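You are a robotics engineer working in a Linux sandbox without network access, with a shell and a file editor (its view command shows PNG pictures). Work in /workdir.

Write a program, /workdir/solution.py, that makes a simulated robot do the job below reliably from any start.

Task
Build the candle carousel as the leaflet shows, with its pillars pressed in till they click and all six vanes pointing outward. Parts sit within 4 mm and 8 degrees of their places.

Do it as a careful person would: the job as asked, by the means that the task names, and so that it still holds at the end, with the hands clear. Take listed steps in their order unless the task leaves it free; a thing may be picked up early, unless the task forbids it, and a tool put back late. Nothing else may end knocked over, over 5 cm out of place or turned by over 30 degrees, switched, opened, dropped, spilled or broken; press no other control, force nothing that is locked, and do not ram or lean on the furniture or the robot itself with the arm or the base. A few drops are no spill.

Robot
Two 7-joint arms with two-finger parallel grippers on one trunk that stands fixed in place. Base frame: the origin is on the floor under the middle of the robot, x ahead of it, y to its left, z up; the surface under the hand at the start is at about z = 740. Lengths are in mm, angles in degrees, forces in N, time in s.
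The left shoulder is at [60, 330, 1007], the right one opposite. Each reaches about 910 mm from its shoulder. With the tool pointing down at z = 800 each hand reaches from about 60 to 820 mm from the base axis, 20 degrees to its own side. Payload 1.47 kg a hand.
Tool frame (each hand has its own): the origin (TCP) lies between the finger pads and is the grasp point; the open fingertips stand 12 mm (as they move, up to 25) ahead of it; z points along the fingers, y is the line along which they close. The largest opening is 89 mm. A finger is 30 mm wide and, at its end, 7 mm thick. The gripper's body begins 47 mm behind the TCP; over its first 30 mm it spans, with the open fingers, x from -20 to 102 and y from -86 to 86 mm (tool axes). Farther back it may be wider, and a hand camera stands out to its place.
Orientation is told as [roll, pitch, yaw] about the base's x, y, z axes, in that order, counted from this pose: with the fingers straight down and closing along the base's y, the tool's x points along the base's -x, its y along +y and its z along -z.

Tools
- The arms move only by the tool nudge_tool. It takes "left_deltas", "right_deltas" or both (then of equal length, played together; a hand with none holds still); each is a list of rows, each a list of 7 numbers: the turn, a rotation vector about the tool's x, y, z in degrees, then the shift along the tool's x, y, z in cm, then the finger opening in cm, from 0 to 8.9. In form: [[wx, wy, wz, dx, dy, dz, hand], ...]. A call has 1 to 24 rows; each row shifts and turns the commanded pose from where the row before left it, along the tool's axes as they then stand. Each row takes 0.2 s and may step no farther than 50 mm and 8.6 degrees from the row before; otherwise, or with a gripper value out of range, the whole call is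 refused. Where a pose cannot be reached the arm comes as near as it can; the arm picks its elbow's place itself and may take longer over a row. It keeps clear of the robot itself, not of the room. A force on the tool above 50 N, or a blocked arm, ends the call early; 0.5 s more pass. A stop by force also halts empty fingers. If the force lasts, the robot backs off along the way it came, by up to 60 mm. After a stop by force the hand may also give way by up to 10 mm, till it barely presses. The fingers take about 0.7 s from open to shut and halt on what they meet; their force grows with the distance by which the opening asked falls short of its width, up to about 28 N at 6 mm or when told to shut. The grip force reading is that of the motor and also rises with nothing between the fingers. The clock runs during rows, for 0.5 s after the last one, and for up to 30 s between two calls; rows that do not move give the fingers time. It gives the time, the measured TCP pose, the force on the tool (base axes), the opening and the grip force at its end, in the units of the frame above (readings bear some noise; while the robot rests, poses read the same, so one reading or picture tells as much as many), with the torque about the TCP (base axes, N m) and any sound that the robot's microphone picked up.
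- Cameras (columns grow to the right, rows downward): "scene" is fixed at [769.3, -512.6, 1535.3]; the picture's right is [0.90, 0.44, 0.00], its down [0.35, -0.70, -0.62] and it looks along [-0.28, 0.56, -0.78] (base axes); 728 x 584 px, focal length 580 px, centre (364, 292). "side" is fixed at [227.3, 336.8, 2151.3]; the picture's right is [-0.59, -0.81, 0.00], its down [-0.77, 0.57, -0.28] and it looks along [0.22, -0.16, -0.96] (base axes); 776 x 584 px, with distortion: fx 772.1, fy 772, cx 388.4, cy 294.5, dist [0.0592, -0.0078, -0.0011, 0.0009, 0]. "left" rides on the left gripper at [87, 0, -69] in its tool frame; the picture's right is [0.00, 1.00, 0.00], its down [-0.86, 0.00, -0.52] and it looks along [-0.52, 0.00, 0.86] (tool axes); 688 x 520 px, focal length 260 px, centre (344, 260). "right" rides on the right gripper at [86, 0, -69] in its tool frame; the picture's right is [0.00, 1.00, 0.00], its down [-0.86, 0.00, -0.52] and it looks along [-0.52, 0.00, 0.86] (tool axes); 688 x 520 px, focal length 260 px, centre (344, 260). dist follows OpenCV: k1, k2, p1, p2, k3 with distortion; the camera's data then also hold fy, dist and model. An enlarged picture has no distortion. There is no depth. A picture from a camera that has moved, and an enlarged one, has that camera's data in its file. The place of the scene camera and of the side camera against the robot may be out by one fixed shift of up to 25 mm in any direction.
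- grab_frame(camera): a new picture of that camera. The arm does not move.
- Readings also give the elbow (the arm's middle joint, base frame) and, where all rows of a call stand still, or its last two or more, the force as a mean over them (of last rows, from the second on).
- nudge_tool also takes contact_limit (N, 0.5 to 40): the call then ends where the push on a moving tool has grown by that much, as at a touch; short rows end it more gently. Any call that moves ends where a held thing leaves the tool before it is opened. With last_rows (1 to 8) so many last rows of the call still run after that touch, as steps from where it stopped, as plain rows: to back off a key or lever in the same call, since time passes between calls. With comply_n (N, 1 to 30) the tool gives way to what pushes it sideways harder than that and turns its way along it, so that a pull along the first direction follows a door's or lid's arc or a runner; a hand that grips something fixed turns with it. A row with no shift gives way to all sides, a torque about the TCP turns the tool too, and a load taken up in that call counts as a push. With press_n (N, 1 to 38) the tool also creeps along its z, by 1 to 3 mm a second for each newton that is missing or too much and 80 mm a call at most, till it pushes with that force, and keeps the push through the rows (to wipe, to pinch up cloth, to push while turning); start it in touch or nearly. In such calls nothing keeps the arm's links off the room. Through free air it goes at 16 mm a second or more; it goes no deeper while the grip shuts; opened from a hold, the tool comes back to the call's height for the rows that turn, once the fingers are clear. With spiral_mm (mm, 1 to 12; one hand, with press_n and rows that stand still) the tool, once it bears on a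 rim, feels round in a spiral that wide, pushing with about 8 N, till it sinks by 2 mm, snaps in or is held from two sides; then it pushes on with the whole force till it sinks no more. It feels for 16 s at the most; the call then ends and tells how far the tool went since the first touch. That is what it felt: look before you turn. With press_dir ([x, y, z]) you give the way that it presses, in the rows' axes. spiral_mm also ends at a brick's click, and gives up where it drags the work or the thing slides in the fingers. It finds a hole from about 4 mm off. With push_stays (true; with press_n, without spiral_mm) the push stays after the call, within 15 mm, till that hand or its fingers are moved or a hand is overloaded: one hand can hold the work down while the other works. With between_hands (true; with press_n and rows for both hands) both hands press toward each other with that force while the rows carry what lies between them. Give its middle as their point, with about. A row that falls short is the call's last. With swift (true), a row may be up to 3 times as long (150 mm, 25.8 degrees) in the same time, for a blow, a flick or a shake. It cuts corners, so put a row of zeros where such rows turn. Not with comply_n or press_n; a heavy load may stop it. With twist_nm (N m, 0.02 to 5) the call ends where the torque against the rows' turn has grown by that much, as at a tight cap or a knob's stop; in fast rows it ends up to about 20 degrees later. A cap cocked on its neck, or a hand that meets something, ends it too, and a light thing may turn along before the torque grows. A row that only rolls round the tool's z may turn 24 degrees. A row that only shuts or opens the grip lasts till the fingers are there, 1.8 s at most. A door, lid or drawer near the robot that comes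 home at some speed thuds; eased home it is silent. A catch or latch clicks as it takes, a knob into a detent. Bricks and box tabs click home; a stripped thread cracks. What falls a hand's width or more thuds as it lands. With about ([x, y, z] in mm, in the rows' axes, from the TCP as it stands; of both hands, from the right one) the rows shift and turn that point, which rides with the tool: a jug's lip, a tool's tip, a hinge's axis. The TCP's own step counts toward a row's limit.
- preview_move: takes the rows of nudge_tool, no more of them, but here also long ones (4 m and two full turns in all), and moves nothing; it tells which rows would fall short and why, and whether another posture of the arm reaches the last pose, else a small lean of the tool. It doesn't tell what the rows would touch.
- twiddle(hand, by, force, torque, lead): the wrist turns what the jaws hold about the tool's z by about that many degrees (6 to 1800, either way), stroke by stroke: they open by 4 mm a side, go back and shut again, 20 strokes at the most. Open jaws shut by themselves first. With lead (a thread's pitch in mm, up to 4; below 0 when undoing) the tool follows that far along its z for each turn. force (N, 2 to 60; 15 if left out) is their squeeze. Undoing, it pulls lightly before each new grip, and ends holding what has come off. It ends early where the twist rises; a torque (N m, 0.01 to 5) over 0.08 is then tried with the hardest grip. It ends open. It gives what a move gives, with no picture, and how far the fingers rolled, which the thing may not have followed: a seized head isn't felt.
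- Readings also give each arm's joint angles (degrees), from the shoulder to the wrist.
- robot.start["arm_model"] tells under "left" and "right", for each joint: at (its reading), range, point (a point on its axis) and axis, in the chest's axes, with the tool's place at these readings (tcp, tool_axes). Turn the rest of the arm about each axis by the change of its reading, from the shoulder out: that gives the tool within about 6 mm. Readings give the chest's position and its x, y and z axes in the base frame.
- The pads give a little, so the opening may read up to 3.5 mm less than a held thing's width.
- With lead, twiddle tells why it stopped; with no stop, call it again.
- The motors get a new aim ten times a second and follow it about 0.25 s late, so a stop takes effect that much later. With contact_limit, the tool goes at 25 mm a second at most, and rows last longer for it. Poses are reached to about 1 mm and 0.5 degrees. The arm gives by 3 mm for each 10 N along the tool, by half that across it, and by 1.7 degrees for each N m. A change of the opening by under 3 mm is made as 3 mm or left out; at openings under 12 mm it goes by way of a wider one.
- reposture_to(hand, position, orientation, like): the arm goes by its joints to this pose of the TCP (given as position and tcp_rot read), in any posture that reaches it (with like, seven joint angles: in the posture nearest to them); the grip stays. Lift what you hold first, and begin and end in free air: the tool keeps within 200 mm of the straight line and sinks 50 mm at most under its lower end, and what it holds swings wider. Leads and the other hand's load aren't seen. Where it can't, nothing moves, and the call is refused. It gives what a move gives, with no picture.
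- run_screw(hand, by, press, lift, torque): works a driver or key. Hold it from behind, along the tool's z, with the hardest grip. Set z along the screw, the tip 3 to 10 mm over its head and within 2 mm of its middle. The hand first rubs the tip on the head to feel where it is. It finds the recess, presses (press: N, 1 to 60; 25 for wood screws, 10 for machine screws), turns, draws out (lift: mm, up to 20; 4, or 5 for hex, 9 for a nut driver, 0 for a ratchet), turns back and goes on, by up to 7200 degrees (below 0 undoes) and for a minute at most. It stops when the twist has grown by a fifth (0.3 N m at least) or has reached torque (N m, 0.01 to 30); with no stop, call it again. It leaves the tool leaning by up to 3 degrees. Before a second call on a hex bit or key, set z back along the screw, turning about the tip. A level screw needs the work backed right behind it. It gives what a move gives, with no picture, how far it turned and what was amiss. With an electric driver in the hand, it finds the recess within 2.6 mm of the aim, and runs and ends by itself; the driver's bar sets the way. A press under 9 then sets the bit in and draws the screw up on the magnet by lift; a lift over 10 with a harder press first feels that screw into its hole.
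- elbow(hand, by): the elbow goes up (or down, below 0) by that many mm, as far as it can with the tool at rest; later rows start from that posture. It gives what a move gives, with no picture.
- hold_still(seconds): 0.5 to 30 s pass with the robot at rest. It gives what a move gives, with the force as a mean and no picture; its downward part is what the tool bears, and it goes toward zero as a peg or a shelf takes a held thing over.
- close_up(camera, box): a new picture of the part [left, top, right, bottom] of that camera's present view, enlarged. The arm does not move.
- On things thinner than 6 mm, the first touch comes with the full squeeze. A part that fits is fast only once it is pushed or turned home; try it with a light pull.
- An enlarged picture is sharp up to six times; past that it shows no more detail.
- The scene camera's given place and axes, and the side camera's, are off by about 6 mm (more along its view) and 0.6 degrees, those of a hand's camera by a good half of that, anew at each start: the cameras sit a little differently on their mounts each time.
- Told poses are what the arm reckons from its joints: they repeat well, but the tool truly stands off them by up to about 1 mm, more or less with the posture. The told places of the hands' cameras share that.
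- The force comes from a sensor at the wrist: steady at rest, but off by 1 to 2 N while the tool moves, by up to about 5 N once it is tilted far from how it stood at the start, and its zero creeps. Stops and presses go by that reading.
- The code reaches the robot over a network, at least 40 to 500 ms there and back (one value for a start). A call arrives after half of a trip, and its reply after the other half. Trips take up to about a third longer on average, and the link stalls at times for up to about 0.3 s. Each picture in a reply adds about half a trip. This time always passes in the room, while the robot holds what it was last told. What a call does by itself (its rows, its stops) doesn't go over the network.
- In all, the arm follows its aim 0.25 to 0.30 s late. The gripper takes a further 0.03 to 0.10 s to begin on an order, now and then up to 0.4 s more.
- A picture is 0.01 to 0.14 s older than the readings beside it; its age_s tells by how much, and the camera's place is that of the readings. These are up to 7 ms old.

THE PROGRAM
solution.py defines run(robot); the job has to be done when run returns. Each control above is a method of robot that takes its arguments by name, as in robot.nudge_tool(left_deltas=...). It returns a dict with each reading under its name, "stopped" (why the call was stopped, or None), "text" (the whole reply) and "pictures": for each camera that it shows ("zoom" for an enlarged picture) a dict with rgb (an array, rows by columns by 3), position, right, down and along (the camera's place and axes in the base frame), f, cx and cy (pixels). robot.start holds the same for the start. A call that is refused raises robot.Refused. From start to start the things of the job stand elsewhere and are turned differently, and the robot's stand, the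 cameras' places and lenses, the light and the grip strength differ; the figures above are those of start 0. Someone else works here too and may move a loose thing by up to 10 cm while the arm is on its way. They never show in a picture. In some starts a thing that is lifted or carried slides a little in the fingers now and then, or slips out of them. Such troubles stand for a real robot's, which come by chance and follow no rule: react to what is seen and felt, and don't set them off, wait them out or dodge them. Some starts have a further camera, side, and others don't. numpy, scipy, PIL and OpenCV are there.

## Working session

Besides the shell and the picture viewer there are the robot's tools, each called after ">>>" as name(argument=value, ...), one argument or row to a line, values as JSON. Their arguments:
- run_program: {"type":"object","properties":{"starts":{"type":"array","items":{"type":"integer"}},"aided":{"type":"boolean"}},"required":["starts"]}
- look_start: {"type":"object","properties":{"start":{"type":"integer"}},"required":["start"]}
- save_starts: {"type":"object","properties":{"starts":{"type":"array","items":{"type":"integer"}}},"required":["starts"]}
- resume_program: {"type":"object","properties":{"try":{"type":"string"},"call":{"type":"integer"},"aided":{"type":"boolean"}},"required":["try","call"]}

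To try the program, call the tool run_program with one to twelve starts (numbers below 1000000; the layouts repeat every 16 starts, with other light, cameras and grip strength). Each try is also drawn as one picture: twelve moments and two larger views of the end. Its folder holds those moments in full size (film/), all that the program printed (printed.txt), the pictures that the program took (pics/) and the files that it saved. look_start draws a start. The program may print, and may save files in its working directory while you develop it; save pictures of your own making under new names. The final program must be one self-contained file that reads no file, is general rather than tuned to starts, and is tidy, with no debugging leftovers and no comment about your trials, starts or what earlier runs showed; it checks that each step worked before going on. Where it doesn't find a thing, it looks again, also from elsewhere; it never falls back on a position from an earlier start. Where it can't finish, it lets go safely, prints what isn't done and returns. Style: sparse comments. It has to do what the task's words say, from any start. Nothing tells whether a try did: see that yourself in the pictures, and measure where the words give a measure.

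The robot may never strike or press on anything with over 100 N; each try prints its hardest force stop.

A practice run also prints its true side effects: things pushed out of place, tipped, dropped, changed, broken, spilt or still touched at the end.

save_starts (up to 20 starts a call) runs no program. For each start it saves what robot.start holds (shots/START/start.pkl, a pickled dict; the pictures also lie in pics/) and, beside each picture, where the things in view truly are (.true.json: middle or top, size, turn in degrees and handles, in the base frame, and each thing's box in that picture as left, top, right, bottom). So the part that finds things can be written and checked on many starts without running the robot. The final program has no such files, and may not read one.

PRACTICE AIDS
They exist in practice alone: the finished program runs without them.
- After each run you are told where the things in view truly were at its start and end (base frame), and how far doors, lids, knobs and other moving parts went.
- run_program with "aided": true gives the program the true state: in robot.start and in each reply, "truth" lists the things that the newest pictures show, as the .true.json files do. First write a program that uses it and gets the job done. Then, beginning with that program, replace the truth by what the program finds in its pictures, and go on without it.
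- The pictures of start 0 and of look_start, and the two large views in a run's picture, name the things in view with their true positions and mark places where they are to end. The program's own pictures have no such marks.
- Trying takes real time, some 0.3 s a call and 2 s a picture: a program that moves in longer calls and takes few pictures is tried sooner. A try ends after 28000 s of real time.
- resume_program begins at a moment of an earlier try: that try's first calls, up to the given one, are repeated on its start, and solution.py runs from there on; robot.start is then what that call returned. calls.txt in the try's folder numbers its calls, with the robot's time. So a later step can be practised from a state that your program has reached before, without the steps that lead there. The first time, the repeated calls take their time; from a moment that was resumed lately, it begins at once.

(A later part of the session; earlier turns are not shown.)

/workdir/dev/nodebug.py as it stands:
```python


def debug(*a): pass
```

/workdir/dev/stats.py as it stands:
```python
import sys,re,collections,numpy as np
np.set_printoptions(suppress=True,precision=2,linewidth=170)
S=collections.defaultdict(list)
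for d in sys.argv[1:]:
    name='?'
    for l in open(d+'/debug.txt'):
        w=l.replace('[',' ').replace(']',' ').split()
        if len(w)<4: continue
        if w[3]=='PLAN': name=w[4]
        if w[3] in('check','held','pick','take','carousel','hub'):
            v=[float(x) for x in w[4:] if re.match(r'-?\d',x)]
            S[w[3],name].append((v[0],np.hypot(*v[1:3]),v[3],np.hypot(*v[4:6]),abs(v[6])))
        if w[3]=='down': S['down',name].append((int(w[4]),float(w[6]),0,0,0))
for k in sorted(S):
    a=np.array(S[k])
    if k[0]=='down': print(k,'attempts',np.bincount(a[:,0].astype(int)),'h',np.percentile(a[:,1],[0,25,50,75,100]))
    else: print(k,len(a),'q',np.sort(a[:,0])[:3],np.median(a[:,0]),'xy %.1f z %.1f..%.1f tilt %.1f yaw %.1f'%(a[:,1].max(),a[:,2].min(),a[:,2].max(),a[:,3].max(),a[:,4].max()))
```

>>> run_program(
  starts=[4,9,12,13,14,15],
)

```text
start 4: the program ran to its end; ended at 1434 s after 637 calls; force stops 0; side effects: none; picture: runs/017_start4/film.png
truly, at the start (base frame, mm): carousel base middle [639.0, -51.0, 758.0], turned -94.0 degrees; green turntable middle [717.0, 153.0, 823.0], turned -98.0 degrees; red toadstool middle [553.0, 418.0, 750.0], turned 2.0 degrees; red toadstool middle [541.0, 302.0, 772.0], turned -98.0 degrees; red toadstool middle [533.0, 245.0, 772.0], turned -98.0 degrees; carousel top plate middle [717.0, 299.0, 777.0], turned -98.0 degrees; red fan hub middle [609.0, 146.0, 774.0], turned 3.0 degrees; fan vane middle [519.0, -207.0, 755.0], turned -29.0 degrees; fan vane middle [605.0, -460.0, 755.0], turned 48.0 degrees; fan vane middle [598.0, -256.0, 763.0], turned -96.0 degrees; fan vane middle [587.0, -370.0, 763.0], turned -96.0 degrees; fan vane middle [668.0, -262.0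, 763.0], turned -96.0 degrees; fan vane middle [657.0, -377.0, 763.0], turned -96.0 degrees; thin red candle middle [608.0, 352.0, 779.0], turned -98.0 degrees; thin red candle middle [600.0, 294.0, 779.0], turned -98.0 degrees; thin red candle middle [522.0, 194.0, 779.0], turned -98.0 degrees
truly, at the end (base frame, mm): carousel base middle [639.0, -51.0, 758.0], turned -94.0 degrees; green turntable middle [639.0, -51.0, 827.0], turned -111.0 degrees; red toadstool middle [634.0, -23.0, 787.0], turned -109.0 degrees; red toadstool middle [665.0, -61.0, 787.0], turned -66.0 degrees; red toadstool middle [617.0, -69.0, 787.0], turned 164.0 degrees; carousel top plate middle [639.0, -51.0, 876.0], turned -94.0 degrees; red fan hub middle [639.0, -51.0, 913.0], turned 100.0 degrees; fan vane middle [589.0, -92.0, 912.0], turned -140.0 degrees; fan vane middle [699.0, -74.0, 912.0], turned -20.0 degrees; fan vane middle [628.0, 12.0, 912.0], turned 100.0 degrees; fan vane middle [578.0, -29.0, 912.0], turned 160.0 degrees; fan vane middle [688.0, -11.0, 912.0], turned 40.0 degrees; fan vane middle [649.0, -115.0, 912.0], turned -80.0 degrees; thin red candle middle [551.0, -45.0, 797.0], turned 77.0 degrees; thin red candle middle [645.0, 36.0, 797.0], turned -40.0 degrees; thin red candle middle [633.0, -139.0, 797.0], turned -17.0 degrees
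 270.5 c126 p22 !! Setback: the toadstool has to be grasped in another way
1433.8 c637 p105 !! The carousel is built.
cpu 281 pics 106 mem 461

start 9: the program ran to its end; ended at 1387 s after 721 calls; force stops 0; side effects: none; picture: runs/017_start9/film.png
truly, at the start (base frame, mm): carousel base middle [504.0, 135.0, 758.0], turned -87.0 degrees; green turntable middle [566.0, 321.0, 823.0], turned -93.0 degrees; red toadstool middle [410.0, 570.0, 750.0], turned 171.0 degrees; red toadstool middle [316.0, 507.0, 763.0], turned 25.0 degrees; red toadstool middle [317.0, 295.0, 763.0], turned 127.0 degrees; carousel top plate middle [554.0, 465.0, 777.0], turned -93.0 degrees; red fan hub middle [449.0, 337.0, 774.0], turned -93.0 degrees; fan vane middle [339.0, -58.0, 752.0], turned 15.0 degrees; fan vane middle [350.0, -250.0, 763.0], turned -97.0 degrees; fan vane middle [434.0, -144.0, 763.0], turned -97.0 degrees; fan vane middle [420.0, -258.0, 763.0], turned -97.0 degrees; fan vane middle [503.0, -153.0, 763.0], turned -97.0 degrees; fan vane middle [489.0, -267.0, 763.0], turned -97.0 degrees; thin red candle middle [441.0, 510.0, 779.0], turned -93.0 degrees; thin red candle middle [438.0, 452.0, 779.0], turned -93.0 degrees; thin red candle middle [368.0, 346.0, 779.0], turned -93.0 degrees
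truly, at the end (base frame, mm): carousel base middle [504.0, 135.0, 758.0], turned -87.0 degrees; green turntable middle [504.0, 134.0, 827.0], turned -20.0 degrees; red toadstool middle [522.0, 113.0, 787.0], turned -178.0 degrees; red toadstool middle [477.0, 130.0, 787.0], turned -100.0 degrees; red toadstool middle [514.0, 161.0, 787.0], turned 12.0 degrees; carousel top plate middle [504.0, 134.0, 876.0], turned 93.0 degrees; red fan hub middle [504.0, 135.0, 913.0], turned 120.0 degrees; fan vane middle [471.0, 79.0, 912.0], turned -120.0 degrees; fan vane middle [439.0, 135.0, 912.0], turned 180.0 degrees; fan vane middle [535.0, 79.0, 912.0], turned -60.0 degrees; fan vane middle [472.0, 190.0, 912.0], turned 120.0 degrees; fan vane middle [536.0, 190.0, 912.0], turned 60.0 degrees; fan vane middle [568.0, 134.0, 912.0], turned 0.0 degrees; thin red candle middle [508.0, 47.0, 797.0], turned 18.0 degrees; thin red candle middle [416.0, 131.0, 797.0], turned -65.0 degrees; thin red candle middle [500.0, 222.0, 797.0], turned 6.0 degrees
 231.2 c126 p22 !! Setback: the toadstool has to be grasped in another way
1314.6 c675 p109 !! Setback: a vane does not sit well
1386.9 c721 p116 !! The carousel is built.
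cpu 183 pics 117 mem 444

start 12: the program ran to its end; ended at 1640 s after 810 calls; force stops 0; side effects: none; picture: runs/017_start12/film.png
truly, at the start (base frame, mm): carousel base middle [572.0, 120.0, 758.0], turned -103.0 degrees; green turntable middle [616.0, 350.0, 823.0], turned -88.0 degrees; red toadstool middle [489.0, 584.0, 750.0], turned 160.0 degrees; red toadstool middle [384.0, 615.0, 763.0], turned 41.0 degrees; red toadstool middle [377.0, 419.0, 763.0], turned 123.0 degrees; carousel top plate middle [589.0, 493.0, 777.0], turned -88.0 degrees; red fan hub middle [498.0, 355.0, 774.0], turned -88.0 degrees; fan vane middle [384.0, -157.0, 763.0], turned -81.0 degrees; fan vane middle [402.0, -270.0, 763.0], turned -81.0 degrees; fan vane middle [519.0, -51.0, 752.0], turned -15.0 degrees; fan vane middle [471.0, -259.0, 763.0], turned -81.0 degrees; fan vane middle [522.0, -135.0, 763.0], turned -81.0 degrees; fan vane middle [604.0, -347.0, 752.0], turned 158.0 degrees; thin red candle middle [473.0, 526.0, 779.0], turned -88.0 degrees; thin red candle middle [475.0, 468.0, 779.0], turned -88.0 degrees; thin red candle middle [416.0, 356.0, 779.0], turned -88.0 degrees
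truly, at the end (base frame, mm): carousel base middle [572.0, 120.0, 758.0], turned -103.0 degrees; green turntable middle [572.0, 120.0, 827.0], turned 143.0 degrees; red toadstool middle [561.0, 146.0, 787.0], turned -17.0 degrees; red toadstool middle [555.0, 97.0, 787.0], turned 140.0 degrees; red toadstool middle [599.0, 116.0, 787.0], turned 178.0 degrees; carousel top plate middle [572.0, 119.0, 876.0], turned -103.0 degrees; red fan hub middle [572.0, 120.0, 913.0], turned 160.0 degrees; fan vane middle [583.0, 56.0, 912.0], turned -80.0 degrees; fan vane middle [632.0, 98.0, 912.0], turned -20.0 degrees; fan vane middle [511.0, 142.0, 912.0], turned 160.0 degrees; fan vane middle [522.0, 79.0, 912.0], turned -140.0 degrees; fan vane middle [561.0, 183.0, 912.0], turned 100.0 degrees; fan vane middle [621.0, 161.0, 912.0], turned 40.0 degrees; thin red candle middle [592.0, 206.0, 797.0], turned -5.0 degrees; thin red candle middle [658.0, 100.0, 797.0], turned 128.0 degrees; thin red candle middle [552.0, 34.0, 797.0], turned 144.0 degrees
 242.2 c123 p22 !! Setback: the toadstool has to be grasped in another way
 735.6 c370 p59 !! Setback: no way to grasp a top plate
 735.6 c370 p59 !! Setback: no way to grasp a top plate
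 735.6 c370 p59 !! Setback: no way to grasp a top plate
 735.6 c370 p59 !! Setback: no way to grasp a top plate
 735.6 c370 p59 !! Setback: no way to grasp a top plate
1640.4 c810 p135 !! The carousel is built.
cpu 248 pics 136 mem 465

start 13: the program ran to its end; ended at 1120 s after 617 calls; force stops 0; side effects: none; picture: runs/017_start13/film.png
truly, at the start (base frame, mm): carousel base middle [650.0, 99.0, 758.0], turned -91.0 degrees; green turntable middle [716.0, 324.0, 823.0], turned -90.0 degrees; red toadstool middle [541.0, 569.0, 763.0], turned -104.0 degrees; red toadstool middle [522.0, 449.0, 772.0], turned -90.0 degrees; red toadstool middle [467.0, 534.0, 763.0], turned -139.0 degrees; carousel top plate middle [697.0, 468.0, 777.0], turned -90.0 degrees; red fan hub middle [598.0, 304.0, 774.0], turned -23.0 degrees; fan vane middle [487.0, -69.0, 755.0], turned 21.0 degrees; fan vane middle [527.0, -286.0, 755.0], turned 75.0 degrees; fan vane middle [647.0, -323.0, 752.0], turned 152.0 degrees; fan vane middle [594.0, -215.0, 763.0], turned -88.0 degrees; fan vane middle [660.0, -97.0, 763.0], turned -88.0 degrees; fan vane middle [664.0, -212.0, 763.0], turned -88.0 degrees; thin red candle middle [583.0, 507.0, 779.0], turned -90.0 degrees; thin red candle middle [582.0, 449.0, 779.0], turned -90.0 degrees; thin red candle middle [517.0, 339.0, 779.0], turned -90.0 degrees
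truly, at the end (base frame, mm): carousel base middle [650.0, 99.0, 758.0], turned -91.0 degrees; green turntable middle [650.0, 99.0, 827.0], turned -16.0 degrees; red toadstool middle [623.0, 92.0, 787.0], turned -149.0 degrees; red toadstool middle [657.0, 126.0, 787.0], turned -52.0 degrees; red toadstool middle [669.0, 79.0, 787.0], turned -12.0 degrees; carousel top plate middle [649.0, 98.0, 876.0], turned 179.0 degrees; red fan hub middle [650.0, 99.0, 913.0], turned 134.0 degrees; fan vane middle [605.0, 145.0, 912.0], turned 134.0 degrees; fan vane middle [695.0, 53.0, 912.0], turned -46.0 degrees; fan vane middle [632.0, 37.0, 912.0], turned -106.0 degrees; fan vane middle [712.0, 115.0, 912.0], turned 14.0 degrees; fan vane middle [588.0, 83.0, 912.0], turned -166.0 degrees; fan vane middle [667.0, 161.0, 912.0], turned 74.0 degrees; thin red candle middle [649.0, 11.0, 797.0], turned -79.0 degrees; thin red candle middle [651.0, 187.0, 797.0], turned 108.0 degrees; thin red candle middle [738.0, 97.0, 797.0], turned -180.0 degrees
1119.6 c617 p104 !! The carousel is built.
cpu 182 pics 105 mem 465

start 14: the program ran to its end; ended at 1180 s after 640 calls; force stops 0; side effects: none; picture: runs/017_start14/film.png
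truly, at the start (base frame, mm): carousel base middle [570.0, 144.0, 758.0], turned -81.0 degrees; green turntable middle [632.0, 365.0, 823.0], turned -93.0 degrees; red toadstool middle [402.0, 482.0, 763.0], turned 179.0 degrees; red toadstool middle [413.0, 679.0, 750.0], turned -162.0 degrees; red toadstool middle [509.0, 619.0, 763.0], turned -11.0 degrees; carousel top plate middle [618.0, 510.0, 777.0], turned -93.0 degrees; red fan hub middle [515.0, 381.0, 774.0], turned -93.0 degrees; fan vane middle [375.0, -106.0, 752.0], turned 57.0 degrees; fan vane middle [405.0, -210.0, 763.0], turned -102.0 degrees; fan vane middle [497.0, -112.0, 763.0], turned -102.0 degrees; fan vane middle [474.0, -224.0, 763.0], turned -102.0 degrees; fan vane middle [566.0, -126.0, 763.0], turned -102.0 degrees; fan vane middle [542.0, -239.0, 763.0], turned -102.0 degrees; thin red candle middle [505.0, 553.0, 779.0], turned -93.0 degrees; thin red candle middle [503.0, 495.0, 779.0], turned -93.0 degrees; thin red candle middle [434.0, 389.0, 779.0], turned -93.0 degrees
truly, at the end (base frame, mm): carousel base middle [571.0, 144.0, 758.0], turned -81.0 degrees; green turntable middle [571.0, 144.0, 827.0], turned -35.0 degrees; red toadstool middle [583.0, 119.0, 787.0], turned 142.0 degrees; red toadstool middle [587.0, 167.0, 787.0], turned 114.0 degrees; red toadstool middle [543.0, 146.0, 787.0], turned -130.0 degrees; carousel top plate middle [571.0, 143.0, 876.0], turned -171.0 degrees; red fan hub middle [571.0, 144.0, 913.0], turned -9.0 degrees; fan vane middle [634.0, 133.0, 912.0], turned -9.0 degrees; fan vane middle [530.0, 94.0, 912.0], turned -129.0 degrees; fan vane middle [548.0, 204.0, 912.0], turned 111.0 degrees; fan vane middle [611.0, 194.0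, 912.0], turned 51.0 degrees; fan vane middle [594.0, 84.0, 912.0], turned -69.0 degrees; fan vane middle [507.0, 154.0, 912.0], turned 171.0 degrees; thin red candle middle [658.0, 157.0, 797.0], turned -127.0 degrees; thin red candle middle [558.0, 231.0, 797.0], turned 65.0 degrees; thin red candle middle [584.0, 57.0, 797.0], turned -115.0 degrees
1180.4 c640 p110 !! The carousel is built.
cpu 163 pics 111 mem 430

start 15: the program ran to its end; ended at 1141 s after 626 calls; force stops 0; side effects: none; picture: runs/017_start15/film.png
truly, at the start (base frame, mm): carousel base middle [646.0, 200.0, 758.0], turned -86.0 degrees; green turntable middle [737.0, 398.0, 823.0], turned -91.0 degrees; red toadstool middle [547.0, 585.0, 772.0], turned -91.0 degrees; red toadstool middle [472.0, 500.0, 763.0], turned 138.0 degrees; red toadstool middle [471.0, 376.0, 763.0], turned 124.0 degrees; carousel top plate middle [721.0, 542.0, 777.0], turned -91.0 degrees; red fan hub middle [620.0, 411.0, 774.0], turned -91.0 degrees; fan vane middle [534.0, -27.0, 763.0], turned -99.0 degrees; fan vane middle [515.0, -140.0, 763.0], turned -99.0 degrees; fan vane middle [603.0, -38.0, 763.0], turned -99.0 degrees; fan vane middle [584.0, -152.0, 763.0], turned -99.0 degrees; fan vane middle [672.0, -50.0, 763.0], turned -99.0 degrees; fan vane middle [653.0, -163.0, 763.0], turned -99.0 degrees; thin red candle middle [607.0, 583.0, 779.0], turned -91.0 degrees; thin red candle middle [605.0, 525.0, 779.0], turned -91.0 degrees; thin red candle middle [538.0, 417.0, 779.0], turned -91.0 degrees
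truly, at the end (base frame, mm): carousel base middle [647.0, 200.0, 758.0], turned -86.0 degrees; green turntable middle [647.0, 200.0, 827.0], turned -124.0 degrees; red toadstool middle [648.0, 228.0, 787.0], turned 33.0 degrees; red toadstool middle [621.0, 188.0, 787.0], turned -127.0 degrees; red toadstool middle [670.0, 184.0, 787.0], turned -27.0 degrees; carousel top plate middle [646.0, 199.0, 876.0], turned -86.0 degrees; red fan hub middle [647.0, 200.0, 913.0], turned 72.0 degrees; fan vane middle [626.0, 139.0, 912.0], turned -108.0 degrees; fan vane middle [710.0, 213.0, 912.0], turned 12.0 degrees; fan vane middle [604.0, 248.0, 912.0], turned 132.0 degrees; fan vane middle [667.0, 261.0, 912.0], turned 72.0 degrees; fan vane middle [690.0, 152.0, 912.0], turned -48.0 degrees; fan vane middle [584.0, 187.0, 912.0], turned -168.0 degrees; thin red candle middle [653.0, 112.0, 797.0], turned -145.0 degrees; thin red candle middle [641.0, 288.0, 797.0], turned 71.0 degrees; thin red candle middle [559.0, 193.0, 797.0], turned 138.0 degrees
1141.2 c626 p103 !! The carousel is built.
cpu 174 pics 104 mem 453
```

```bash
cd /workdir && cp -r src src_017
grep -B14 -A8 "does not sit" runs/017_start9/debug.txt | cut -c1-130; echo; grep -B2 -A9 "no way to grasp" runs/017_start12/debug.txt | cut -c1-130 | tail -16; grep -E "held .* 2$" runs/017_*/debug.txt | cut -c1-120; python dev/stats.py runs/017_start* | grep -E "check|down|held"
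```

```text
1289.3 c654 p104 check 0.83 [ 1.4 -0.2  0.2] [ 0.3  2.8 -0.5]
1303.9 c667 p107 carousel 0.77 [ 0.  -0.3 -0.5] [ 0.  -0.1 -0.1]
1303.9 c667 p107 hub 0.75 [-0.2  0.1  0.5] [ 0.   0.1 -0.2]
1303.9 c667 p107 check 0.82 [-0.4  0.1 -0.3] [0.  0.6 0.5]
1303.9 c667 p107 check 0.93 [ 0.   0.1 -0.4] [-0.2 -0.2 -0. ]
1303.9 c667 p107 check 0.88 [-0.2 -0.1  0.3] [-0.3  0.2 -0. ]
1303.9 c667 p107 check 0.91 [ 0.3 -0.7 -0.6] [-0.3  0.   0.4]
1303.9 c667 p107 check 0.86 [ 0.7 -0.2  1.1] [-0.3  3.  -0.2]
1303.9 c667 p107 check 0.83 [ 1.  -0.1  1. ] [-0.6  2.7 -0.1]
1303.9 c667 p107 check 0.84 [ 1.1 -0.2  1.5] [ 0.   3.1 -0.2]
1303.9 c667 p107 check 0.77 [ 2.1 -0.9  6.6] [ 5.3 10.1 -0.4]
1314.6 c675 p109 carousel 0.78 [-0.5 -0.2 -0.5] [-0.1  0.1 -0.1]
1314.6 c675 p109 hub 0.84 [-0.3  0.1  0.3] [-0.   0.3  0.1]
1314.6 c675 p109 check 0.61 [2.2 0.2 4.4] [ 5.2  8.3 -1.4]
1314.6 c675 p109 !! Setback: a vane does not sit well
1314.6 c675 p109 PLAN vane left 5.99 12.00 [486. 167. 948.  16.  15. 121.] False
1320.6 c679 p110 pick vane 0.88 [0.2 2.  1. ] [-1.4 -1.   0.6]
1324.9 c680 p110 close False 0.39
1326.1 c681 p110 width 12.10 [-0.3 -0.1 -0.2]
1328.2 c682 p110 seating left 3.85
1331.2 c686 p111 carousel 0.63 [ 0.2 -0.1 -0.3] [ 0.1 -0.  -0. ]
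1331.2 c686 p111 hub 0.79 [-0.1 -0.1  0.1] [-1.4  1.7 -3.1]
1331.2 c686 p111 held 0.95 [-0.5  0.1 -1. ] [-0.2  0.2  0.1] 1

 735.6 c370 p59 check 0.78 [ 0.1  0.5 -0.6] [ 0.3 -0.   0.1]
 735.6 c370 p59 check 0.80 [-0.2 -0.1 -0.2] [-0.1  0.1 -0.1]
 735.6 c370 p59 !! Setback: no way to grasp a top plate
 735.6 c370 p59 !! Setback: no way to grasp a top plate
 735.6 c370 p59 !! Setback: no way to grasp a top plate
 735.6 c370 p59 !! Setback: no way to grasp a top plate
 735.6 c370 p59 !! Setback: no way to grasp a top plate
 801.5 c408 p67 PLAN top plate left 1.09 24.00 [ 590.  493.  801.   -0.    1. -147.] False
 842.3 c414 p68 pick top plate 0.79 [0.3 0.5 0.1] [ 0.1 -0.3 -0.1]
 846.6 c415 p68 close False 0.74
 847.8 c416 p68 width 23.90 [0.2 1.1 0.1]
 850.3 c417 p68 seating left 0.49
 855.5 c421 p69 carousel 0.75 [-0.2 -0.  -0. ] [-0.1  0.  -0. ]
 855.5 c421 p69 turntable 0.74 [-0.  -0.3 -0.1] [0.1 0.6 0.3]
 855.5 c421 p69 held 0.75 [ 0.6 -0.  -0.2] [ 0.4 -0.2  0.2] 1
 871.6 c426 p69 down 0 True -0.28 [ 1.   0.6 -0.2] [0. 0. 0.] [  1.4   1.3 -42.3]
runs/017_start12/debug.txt: 365.3 c182 p31 held 0.70 [0.3 0.1 0.8] [-1.2 -0.1  0.2] 2
runs/017_start12/debug.txt: 476.5 c234 p39 held 0.85 [ 0.  -0.3 -0.8] [-0.2  0.3  0.3] 2
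runs/017_start12/debug.txt: 586.4 c290 p47 held 0.77 [ 0.5  0.  -0.1] [-0.2  0.1 -0.1] 2
runs/017_start12/debug.txt:1262.7 c623 p104 held 0.77 [ 0.6  0.1 -2.1] [0.5 0.3 0.5] 2
runs/017_start13/debug.txt: 384.3 c225 p40 held 0.76 [-0.4  0.1 -0.6] [-0.3 -0.6 -0. ] 2
runs/017_start13/debug.txt: 433.8 c251 p44 held 0.82 [ 0.3  0.2 -1. ] [-0.4 -0.2 -0.1] 2
runs/017_start13/debug.txt: 915.1 c498 p85 held 0.83 [-0.9 -0.3  0.7] [ 0.  -0.6  0.1] 2
runs/017_start13/debug.txt:1012.8 c549 p93 held 0.87 [ 0.9  0.4 -2.7] [ 1.3  0.4 -0. ] 2
runs/017_start14/debug.txt: 225.8 c128 p24 held 0.78 [-0.   0.7 -0.2] [-0.3 -0.2  0.9] 2
runs/017_start14/debug.txt: 365.8 c201 p36 held 0.81 [ 0.3  1.2 -1.2] [ 0.1 -0.  -0.2] 2
runs/017_start14/debug.txt: 837.3 c455 p78 held 0.58 [-1.3  0.4  0.6] [-0.5  0.2  0. ] 2
runs/017_start14/debug.txt:1072.8 c576 p98 held 0.71 [-0.4  0.1 -1.1] [-1.1  1.5 -0.3] 2
runs/017_start15/debug.txt: 158.9 c106 p20 held 0.73 [1.  0.2 0.4] [-0.1 -0.7  0.7] 2
runs/017_start15/debug.txt: 352.1 c204 p36 held 0.78 [ 0.1 -0.2  0. ] [-0.4  0.1  0.4] 2
runs/017_start15/debug.txt: 498.8 c282 p48 held 0.74 [-0.1  0.2 -0.1] [-0.   0.1 -0.1] 2
runs/017_start15/debug.txt: 883.0 c489 p81 held 0.77 [ 0.1  0.4 -0.6] [-0.4  0.5  0.2] 2
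runs/017_start15/debug.txt:1019.9 c560 p92 held 0.84 [ 0.2  0.2 -1.8] [ 1.5  0.6 -0.4] 2
runs/017_start15/debug.txt:1070.3 c585 p96 held 0.79 [ 0.3  0.2 -1. ] [ 1.5  0.3 -0.1] 2
runs/017_start4/debug.txt: 200.5 c106 p20 held 0.65 [ 0.4  0.2 -0.2] [ 0.2 -0.5 -0.5] 2
runs/017_start4/debug.txt: 332.6 c148 p25 held 0.73 [-0.2  0.2  0.6] [-0.6 -0.6  0.3] 2
runs/017_start4/debug.txt: 469.9 c202 p33 held 0.66 [ 0.3 -0.3 -0.1] [-0.4 -2.5 -0.3] 2
runs/017_start4/debug.txt:1151.5 c500 p82 held 0.79 [ 0.7  0.  -0.1] [ 1.  -2.3  0.6] 2
runs/017_start4/debug.txt:1291.0 c567 p93 held 0.72 [-0.9 -0.1 -0.9] [-0.1  0.8  0.3] 2
runs/017_start4/debug.txt:1344.9 c592 p97 held 0.70 [-0.6 -0.5 -1.3] [ 1.4  0.9 -0.3] 2
runs/017_start9/debug.txt: 280.4 c147 p25 held 0.84 [0.6 0.4 2. ] [ 1.2 -0.8  0.4] 2
runs/017_start9/debug.txt: 460.0 c229 p37 held 0.78 [-0.2  0.2 -0.2] [ 0.1 -0.1 -0.1] 2
runs/017_start9/debug.txt: 521.2 c258 p41 held 0.86 [0.3 0.2 0.7] [-0.1  0.5 -0.2] 2
runs/017_start9/debug.txt:1190.7 c603 p96 held 0.83 [-0.4 -0.3  0.1] [ 0.   0.9 -0.1] 2
('check', 'candle') 24 q [0.87 0.88 0.88] 0.91 xy 0.5 z -0.8..1.2 tilt 1.4 yaw 0.3
('check', 'hub') 6 q [0.63 0.69 0.73] 0.73 xy 0.1 z -0.1..-0.0 tilt 0.2 yaw 0.7
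('check', 'pillar') 66 q [0.63 0.69 0.7 ] 0.82 xy 0.6 z -1.5..1.1 tilt 3.1 yaw 0.5
('check', 'toadstool') 18 q [0.74 0.74 0.75] 0.805 xy 0.4 z -2.0..0.8 tilt 2.5 yaw 0.2
('check', 'top') 6 q [0.73 0.76 0.81] 0.8200000000000001 xy 0.6 z -0.5..-0.1 tilt 0.3 yaw 0.1
('check', 'turntable') 6 q [0.73 0.74 0.74] 0.75 xy 0.5 z -1.8..-1.1 tilt 0.5 yaw 0.2
('check', 'vane') 108 q [0.08 0.41 0.57] 0.81 xy 2.3 z -2.3..6.6 tilt 11.4 yaw 1.7
('down', 'candle') attempts [24] h [-0.72 -0.35  0.03  9.51 13.08]
('down', 'hub') attempts [6] h [-0.1  -0.07  0.11  0.34  0.5 ]
('down', 'pillar') attempts [24  1] h [-0.22  0.29  0.79  9.14  9.94]
('down', 'toadstool') attempts [18  1] h [-2.55 -2.26 -1.98 -1.62  5.56]
('down', 'top') attempts [6 1] h [-1.21 -0.58 -0.28  6.    8.19]
('down', 'turntable') attempts [6] h [-3.11 -3.04 -2.73 -2.36 -1.96]
('down', 'vane') attempts [37  1  1] h [-3.11 -1.52 -1.03  0.44  7.89]
('held', 'candle') 48 q [0.58 0.67 0.68] 0.8 xy 1.0 z -1.0..0.7 tilt 1.4 yaw 0.3
('held', 'hub') 7 q [0.45 0.58 0.6 ] 0.62 xy 1.4 z -0.3..0.6 tilt 0.9 yaw 0.5
('held', 'pillar') 39 q [0.7  0.74 0.74] 0.78 xy 1.2 z -1.2..0.7 tilt 0.8 yaw 0.4
('held', 'toadstool') 32 q [0.6  0.65 0.66] 0.775 xy 0.7 z -0.6..2.0 tilt 2.5 yaw 0.9
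('held', 'top') 6 q [0.75 0.78 0.86] 0.875 xy 0.8 z -0.2..0.7 tilt 0.4 yaw 0.2
('held', 'turntable') 10 q [0.65 0.72 0.73] 0.765 xy 1.0 z -0.2..0.7 tilt 0.7 yaw 0.7
('held', 'vane') 61 q [0.64 0.64 0.64] 0.79 xy 1.0 z -2.7..0.7 tilt 2.5 yaw 1.9
```

View /workdir/runs/017_start12/film.png

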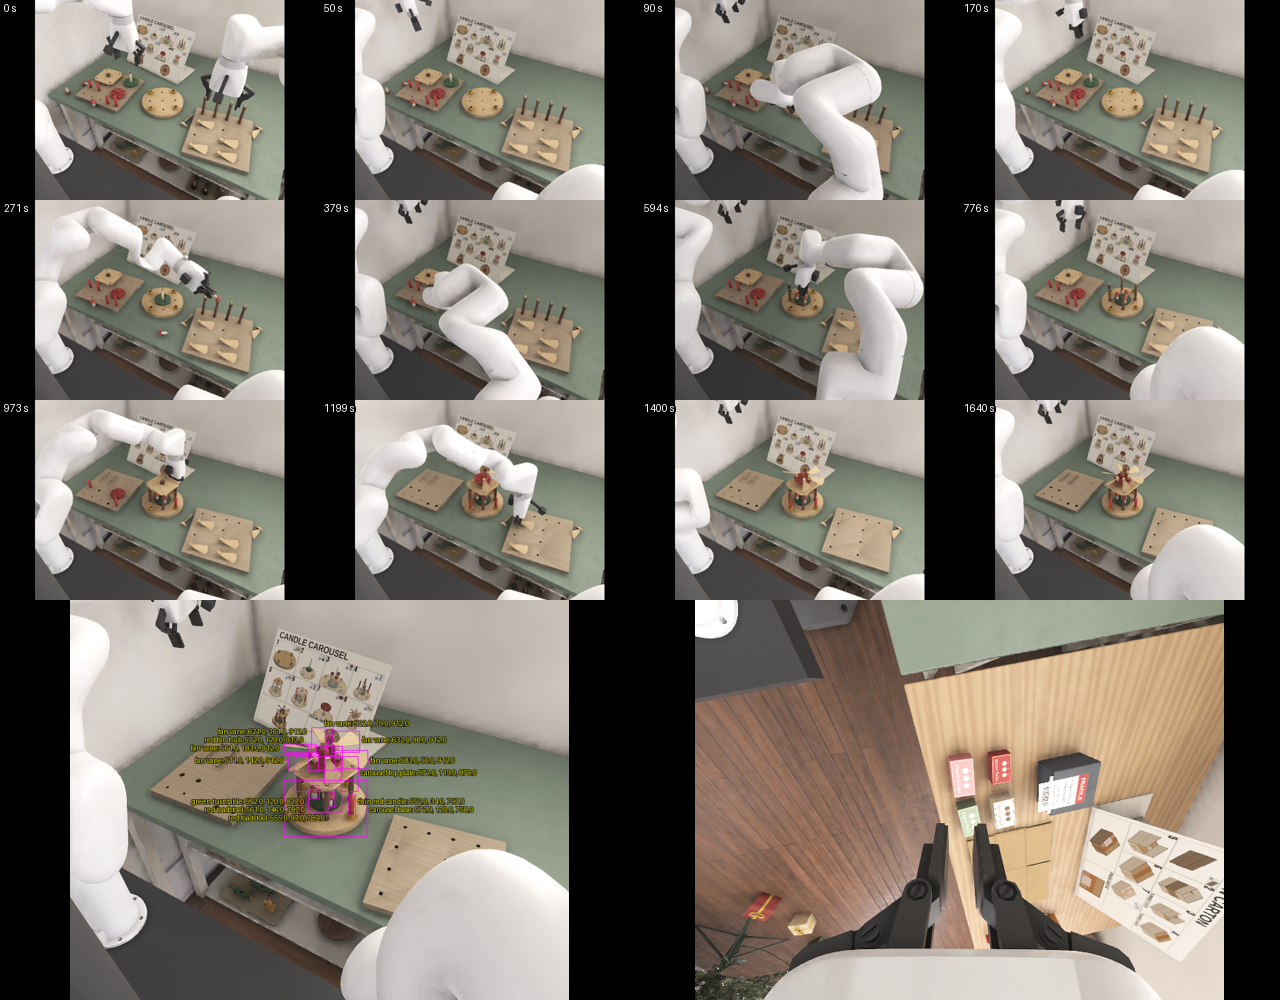

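```bash
cd /workdir && ls && wc -l src/*.py && cat build.sh && cat dev/rec.py
```

```text
build.sh
dev
mont.py
pics
runs
shots
solution.py
src
src_016
src_017
start0
truths.py
v
   147 src/10_geom.py
   155 src/20_parts.py
   122 src/30_kin.py
    78 src/40_world.py
   211 src/50_arm.py
   154 src/60_picture.py
   176 src/70_fit.py
   169 src/75_search.py
   301 src/80_grasps.py
    18 src/85_steps.py
   212 src/88_eyes.py
   351 src/90_job.py
  2094 total
#!/bin/bash
# build.sh [extra dev file]: concatenates src/*.py (+ dev file) into solution.py
cd /workdir; cat src/*.py $@ > solution.py; cat src/*.py dev/nodebug.py > dev/sol.py


import pickle, time, traceback
np.set_printoptions(suppress=True, precision=1, linewidth=200)
SHOTS, LINES, JOB, LOG = [], [], [], []
_init = Picture.__init__
def _rec(self, shot, arm):
    _init(self, shot, arm)
    self.n = len(SHOTS)
    SHOTS.append(dict(shot={k: v for k, v in shot.items() if k != "rgb"}, side=arm.side, tool=arm.tool, width=arm.width, tag="", other=(arm.other.tool, arm.other.width), before=state(), lens=arm.lens, tint=arm.tint))
Picture.__init__ = _rec
def state():
    if not JOB: return None
    th = JOB[0].world.things
    return [(t.shape.name, t.pose, th.index(t.parent) if t.parent in th else None, t.seat, t.hand and t.hand.side) for t in th]
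def debug(*a):
    clock = next((e[2]["clock"] for e in LOG[::-1] if "clock" in e[2]), 0)
    LINES.append("%6.1f c%d p%d " % (clock, len(LOG), len(SHOTS) - 1) + " ".join("%.2f" % x if isinstance(x, (float, np.floating)) else str(x) for x in a))
    if SHOTS and a[0] in ("pick", "held", "check", "take", "carousel", "turntable", "hub") or SHOTS and "after" not in SHOTS[-1]: SHOTS[-1]["after"] = state()
_print = print
def print(*a):
    debug("!!", *a); _print(LINES[-1])

class Log:
    def __init__(s, robot):
        s.r, s.start, s.Refused = robot, robot.start, robot.Refused
    def __getattr__(s, n):
        f = getattr(s.r, n)
        def g(**kw):
            r = f(**kw)
            LOG.append((n, kw, {k: v for k, v in r.items() if k not in ("pictures", "truth") and (k != "text" or n == "preview_move")}, r.get("truth") if r.get("pictures") else None))
            if r.get("heard"): debug("heard", r["heard"])
            if r.get("stopped") and "as was asked" not in r["stopped"]: debug("STOP", r["stopped"][:90])
            return r
        return g
_jinit = Job.__init__
def _job(self, robot):
    _jinit(self, robot); JOB.append(self)
Job.__init__ = _job
def run(robot):
    try: main(Log(robot))
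    except Exception: _print(traceback.format_exc()[-1200:])
    finally:
        _print("cpu %.0f pics %d mem %d" % (time.process_time(), len(SHOTS), __import__("resource").getrusage(0).ru_maxrss // 1024))
        open("debug.txt", "w").write("\n".join(LINES) + "\n")
        w = JOB[0].world
        pickle.dump(dict(shots=SHOTS, log=LOG, end=state(), bounds=(w.low, w.high), lens={a.side: a.lens for a in JOB[0].arms}, start={k: v for k, v in robot.start.items() if k != "pictures"}), open("rec.pkl", "wb"))
def main(robot):
    job = Job(robot)
    job.build()
    job.finish()
```

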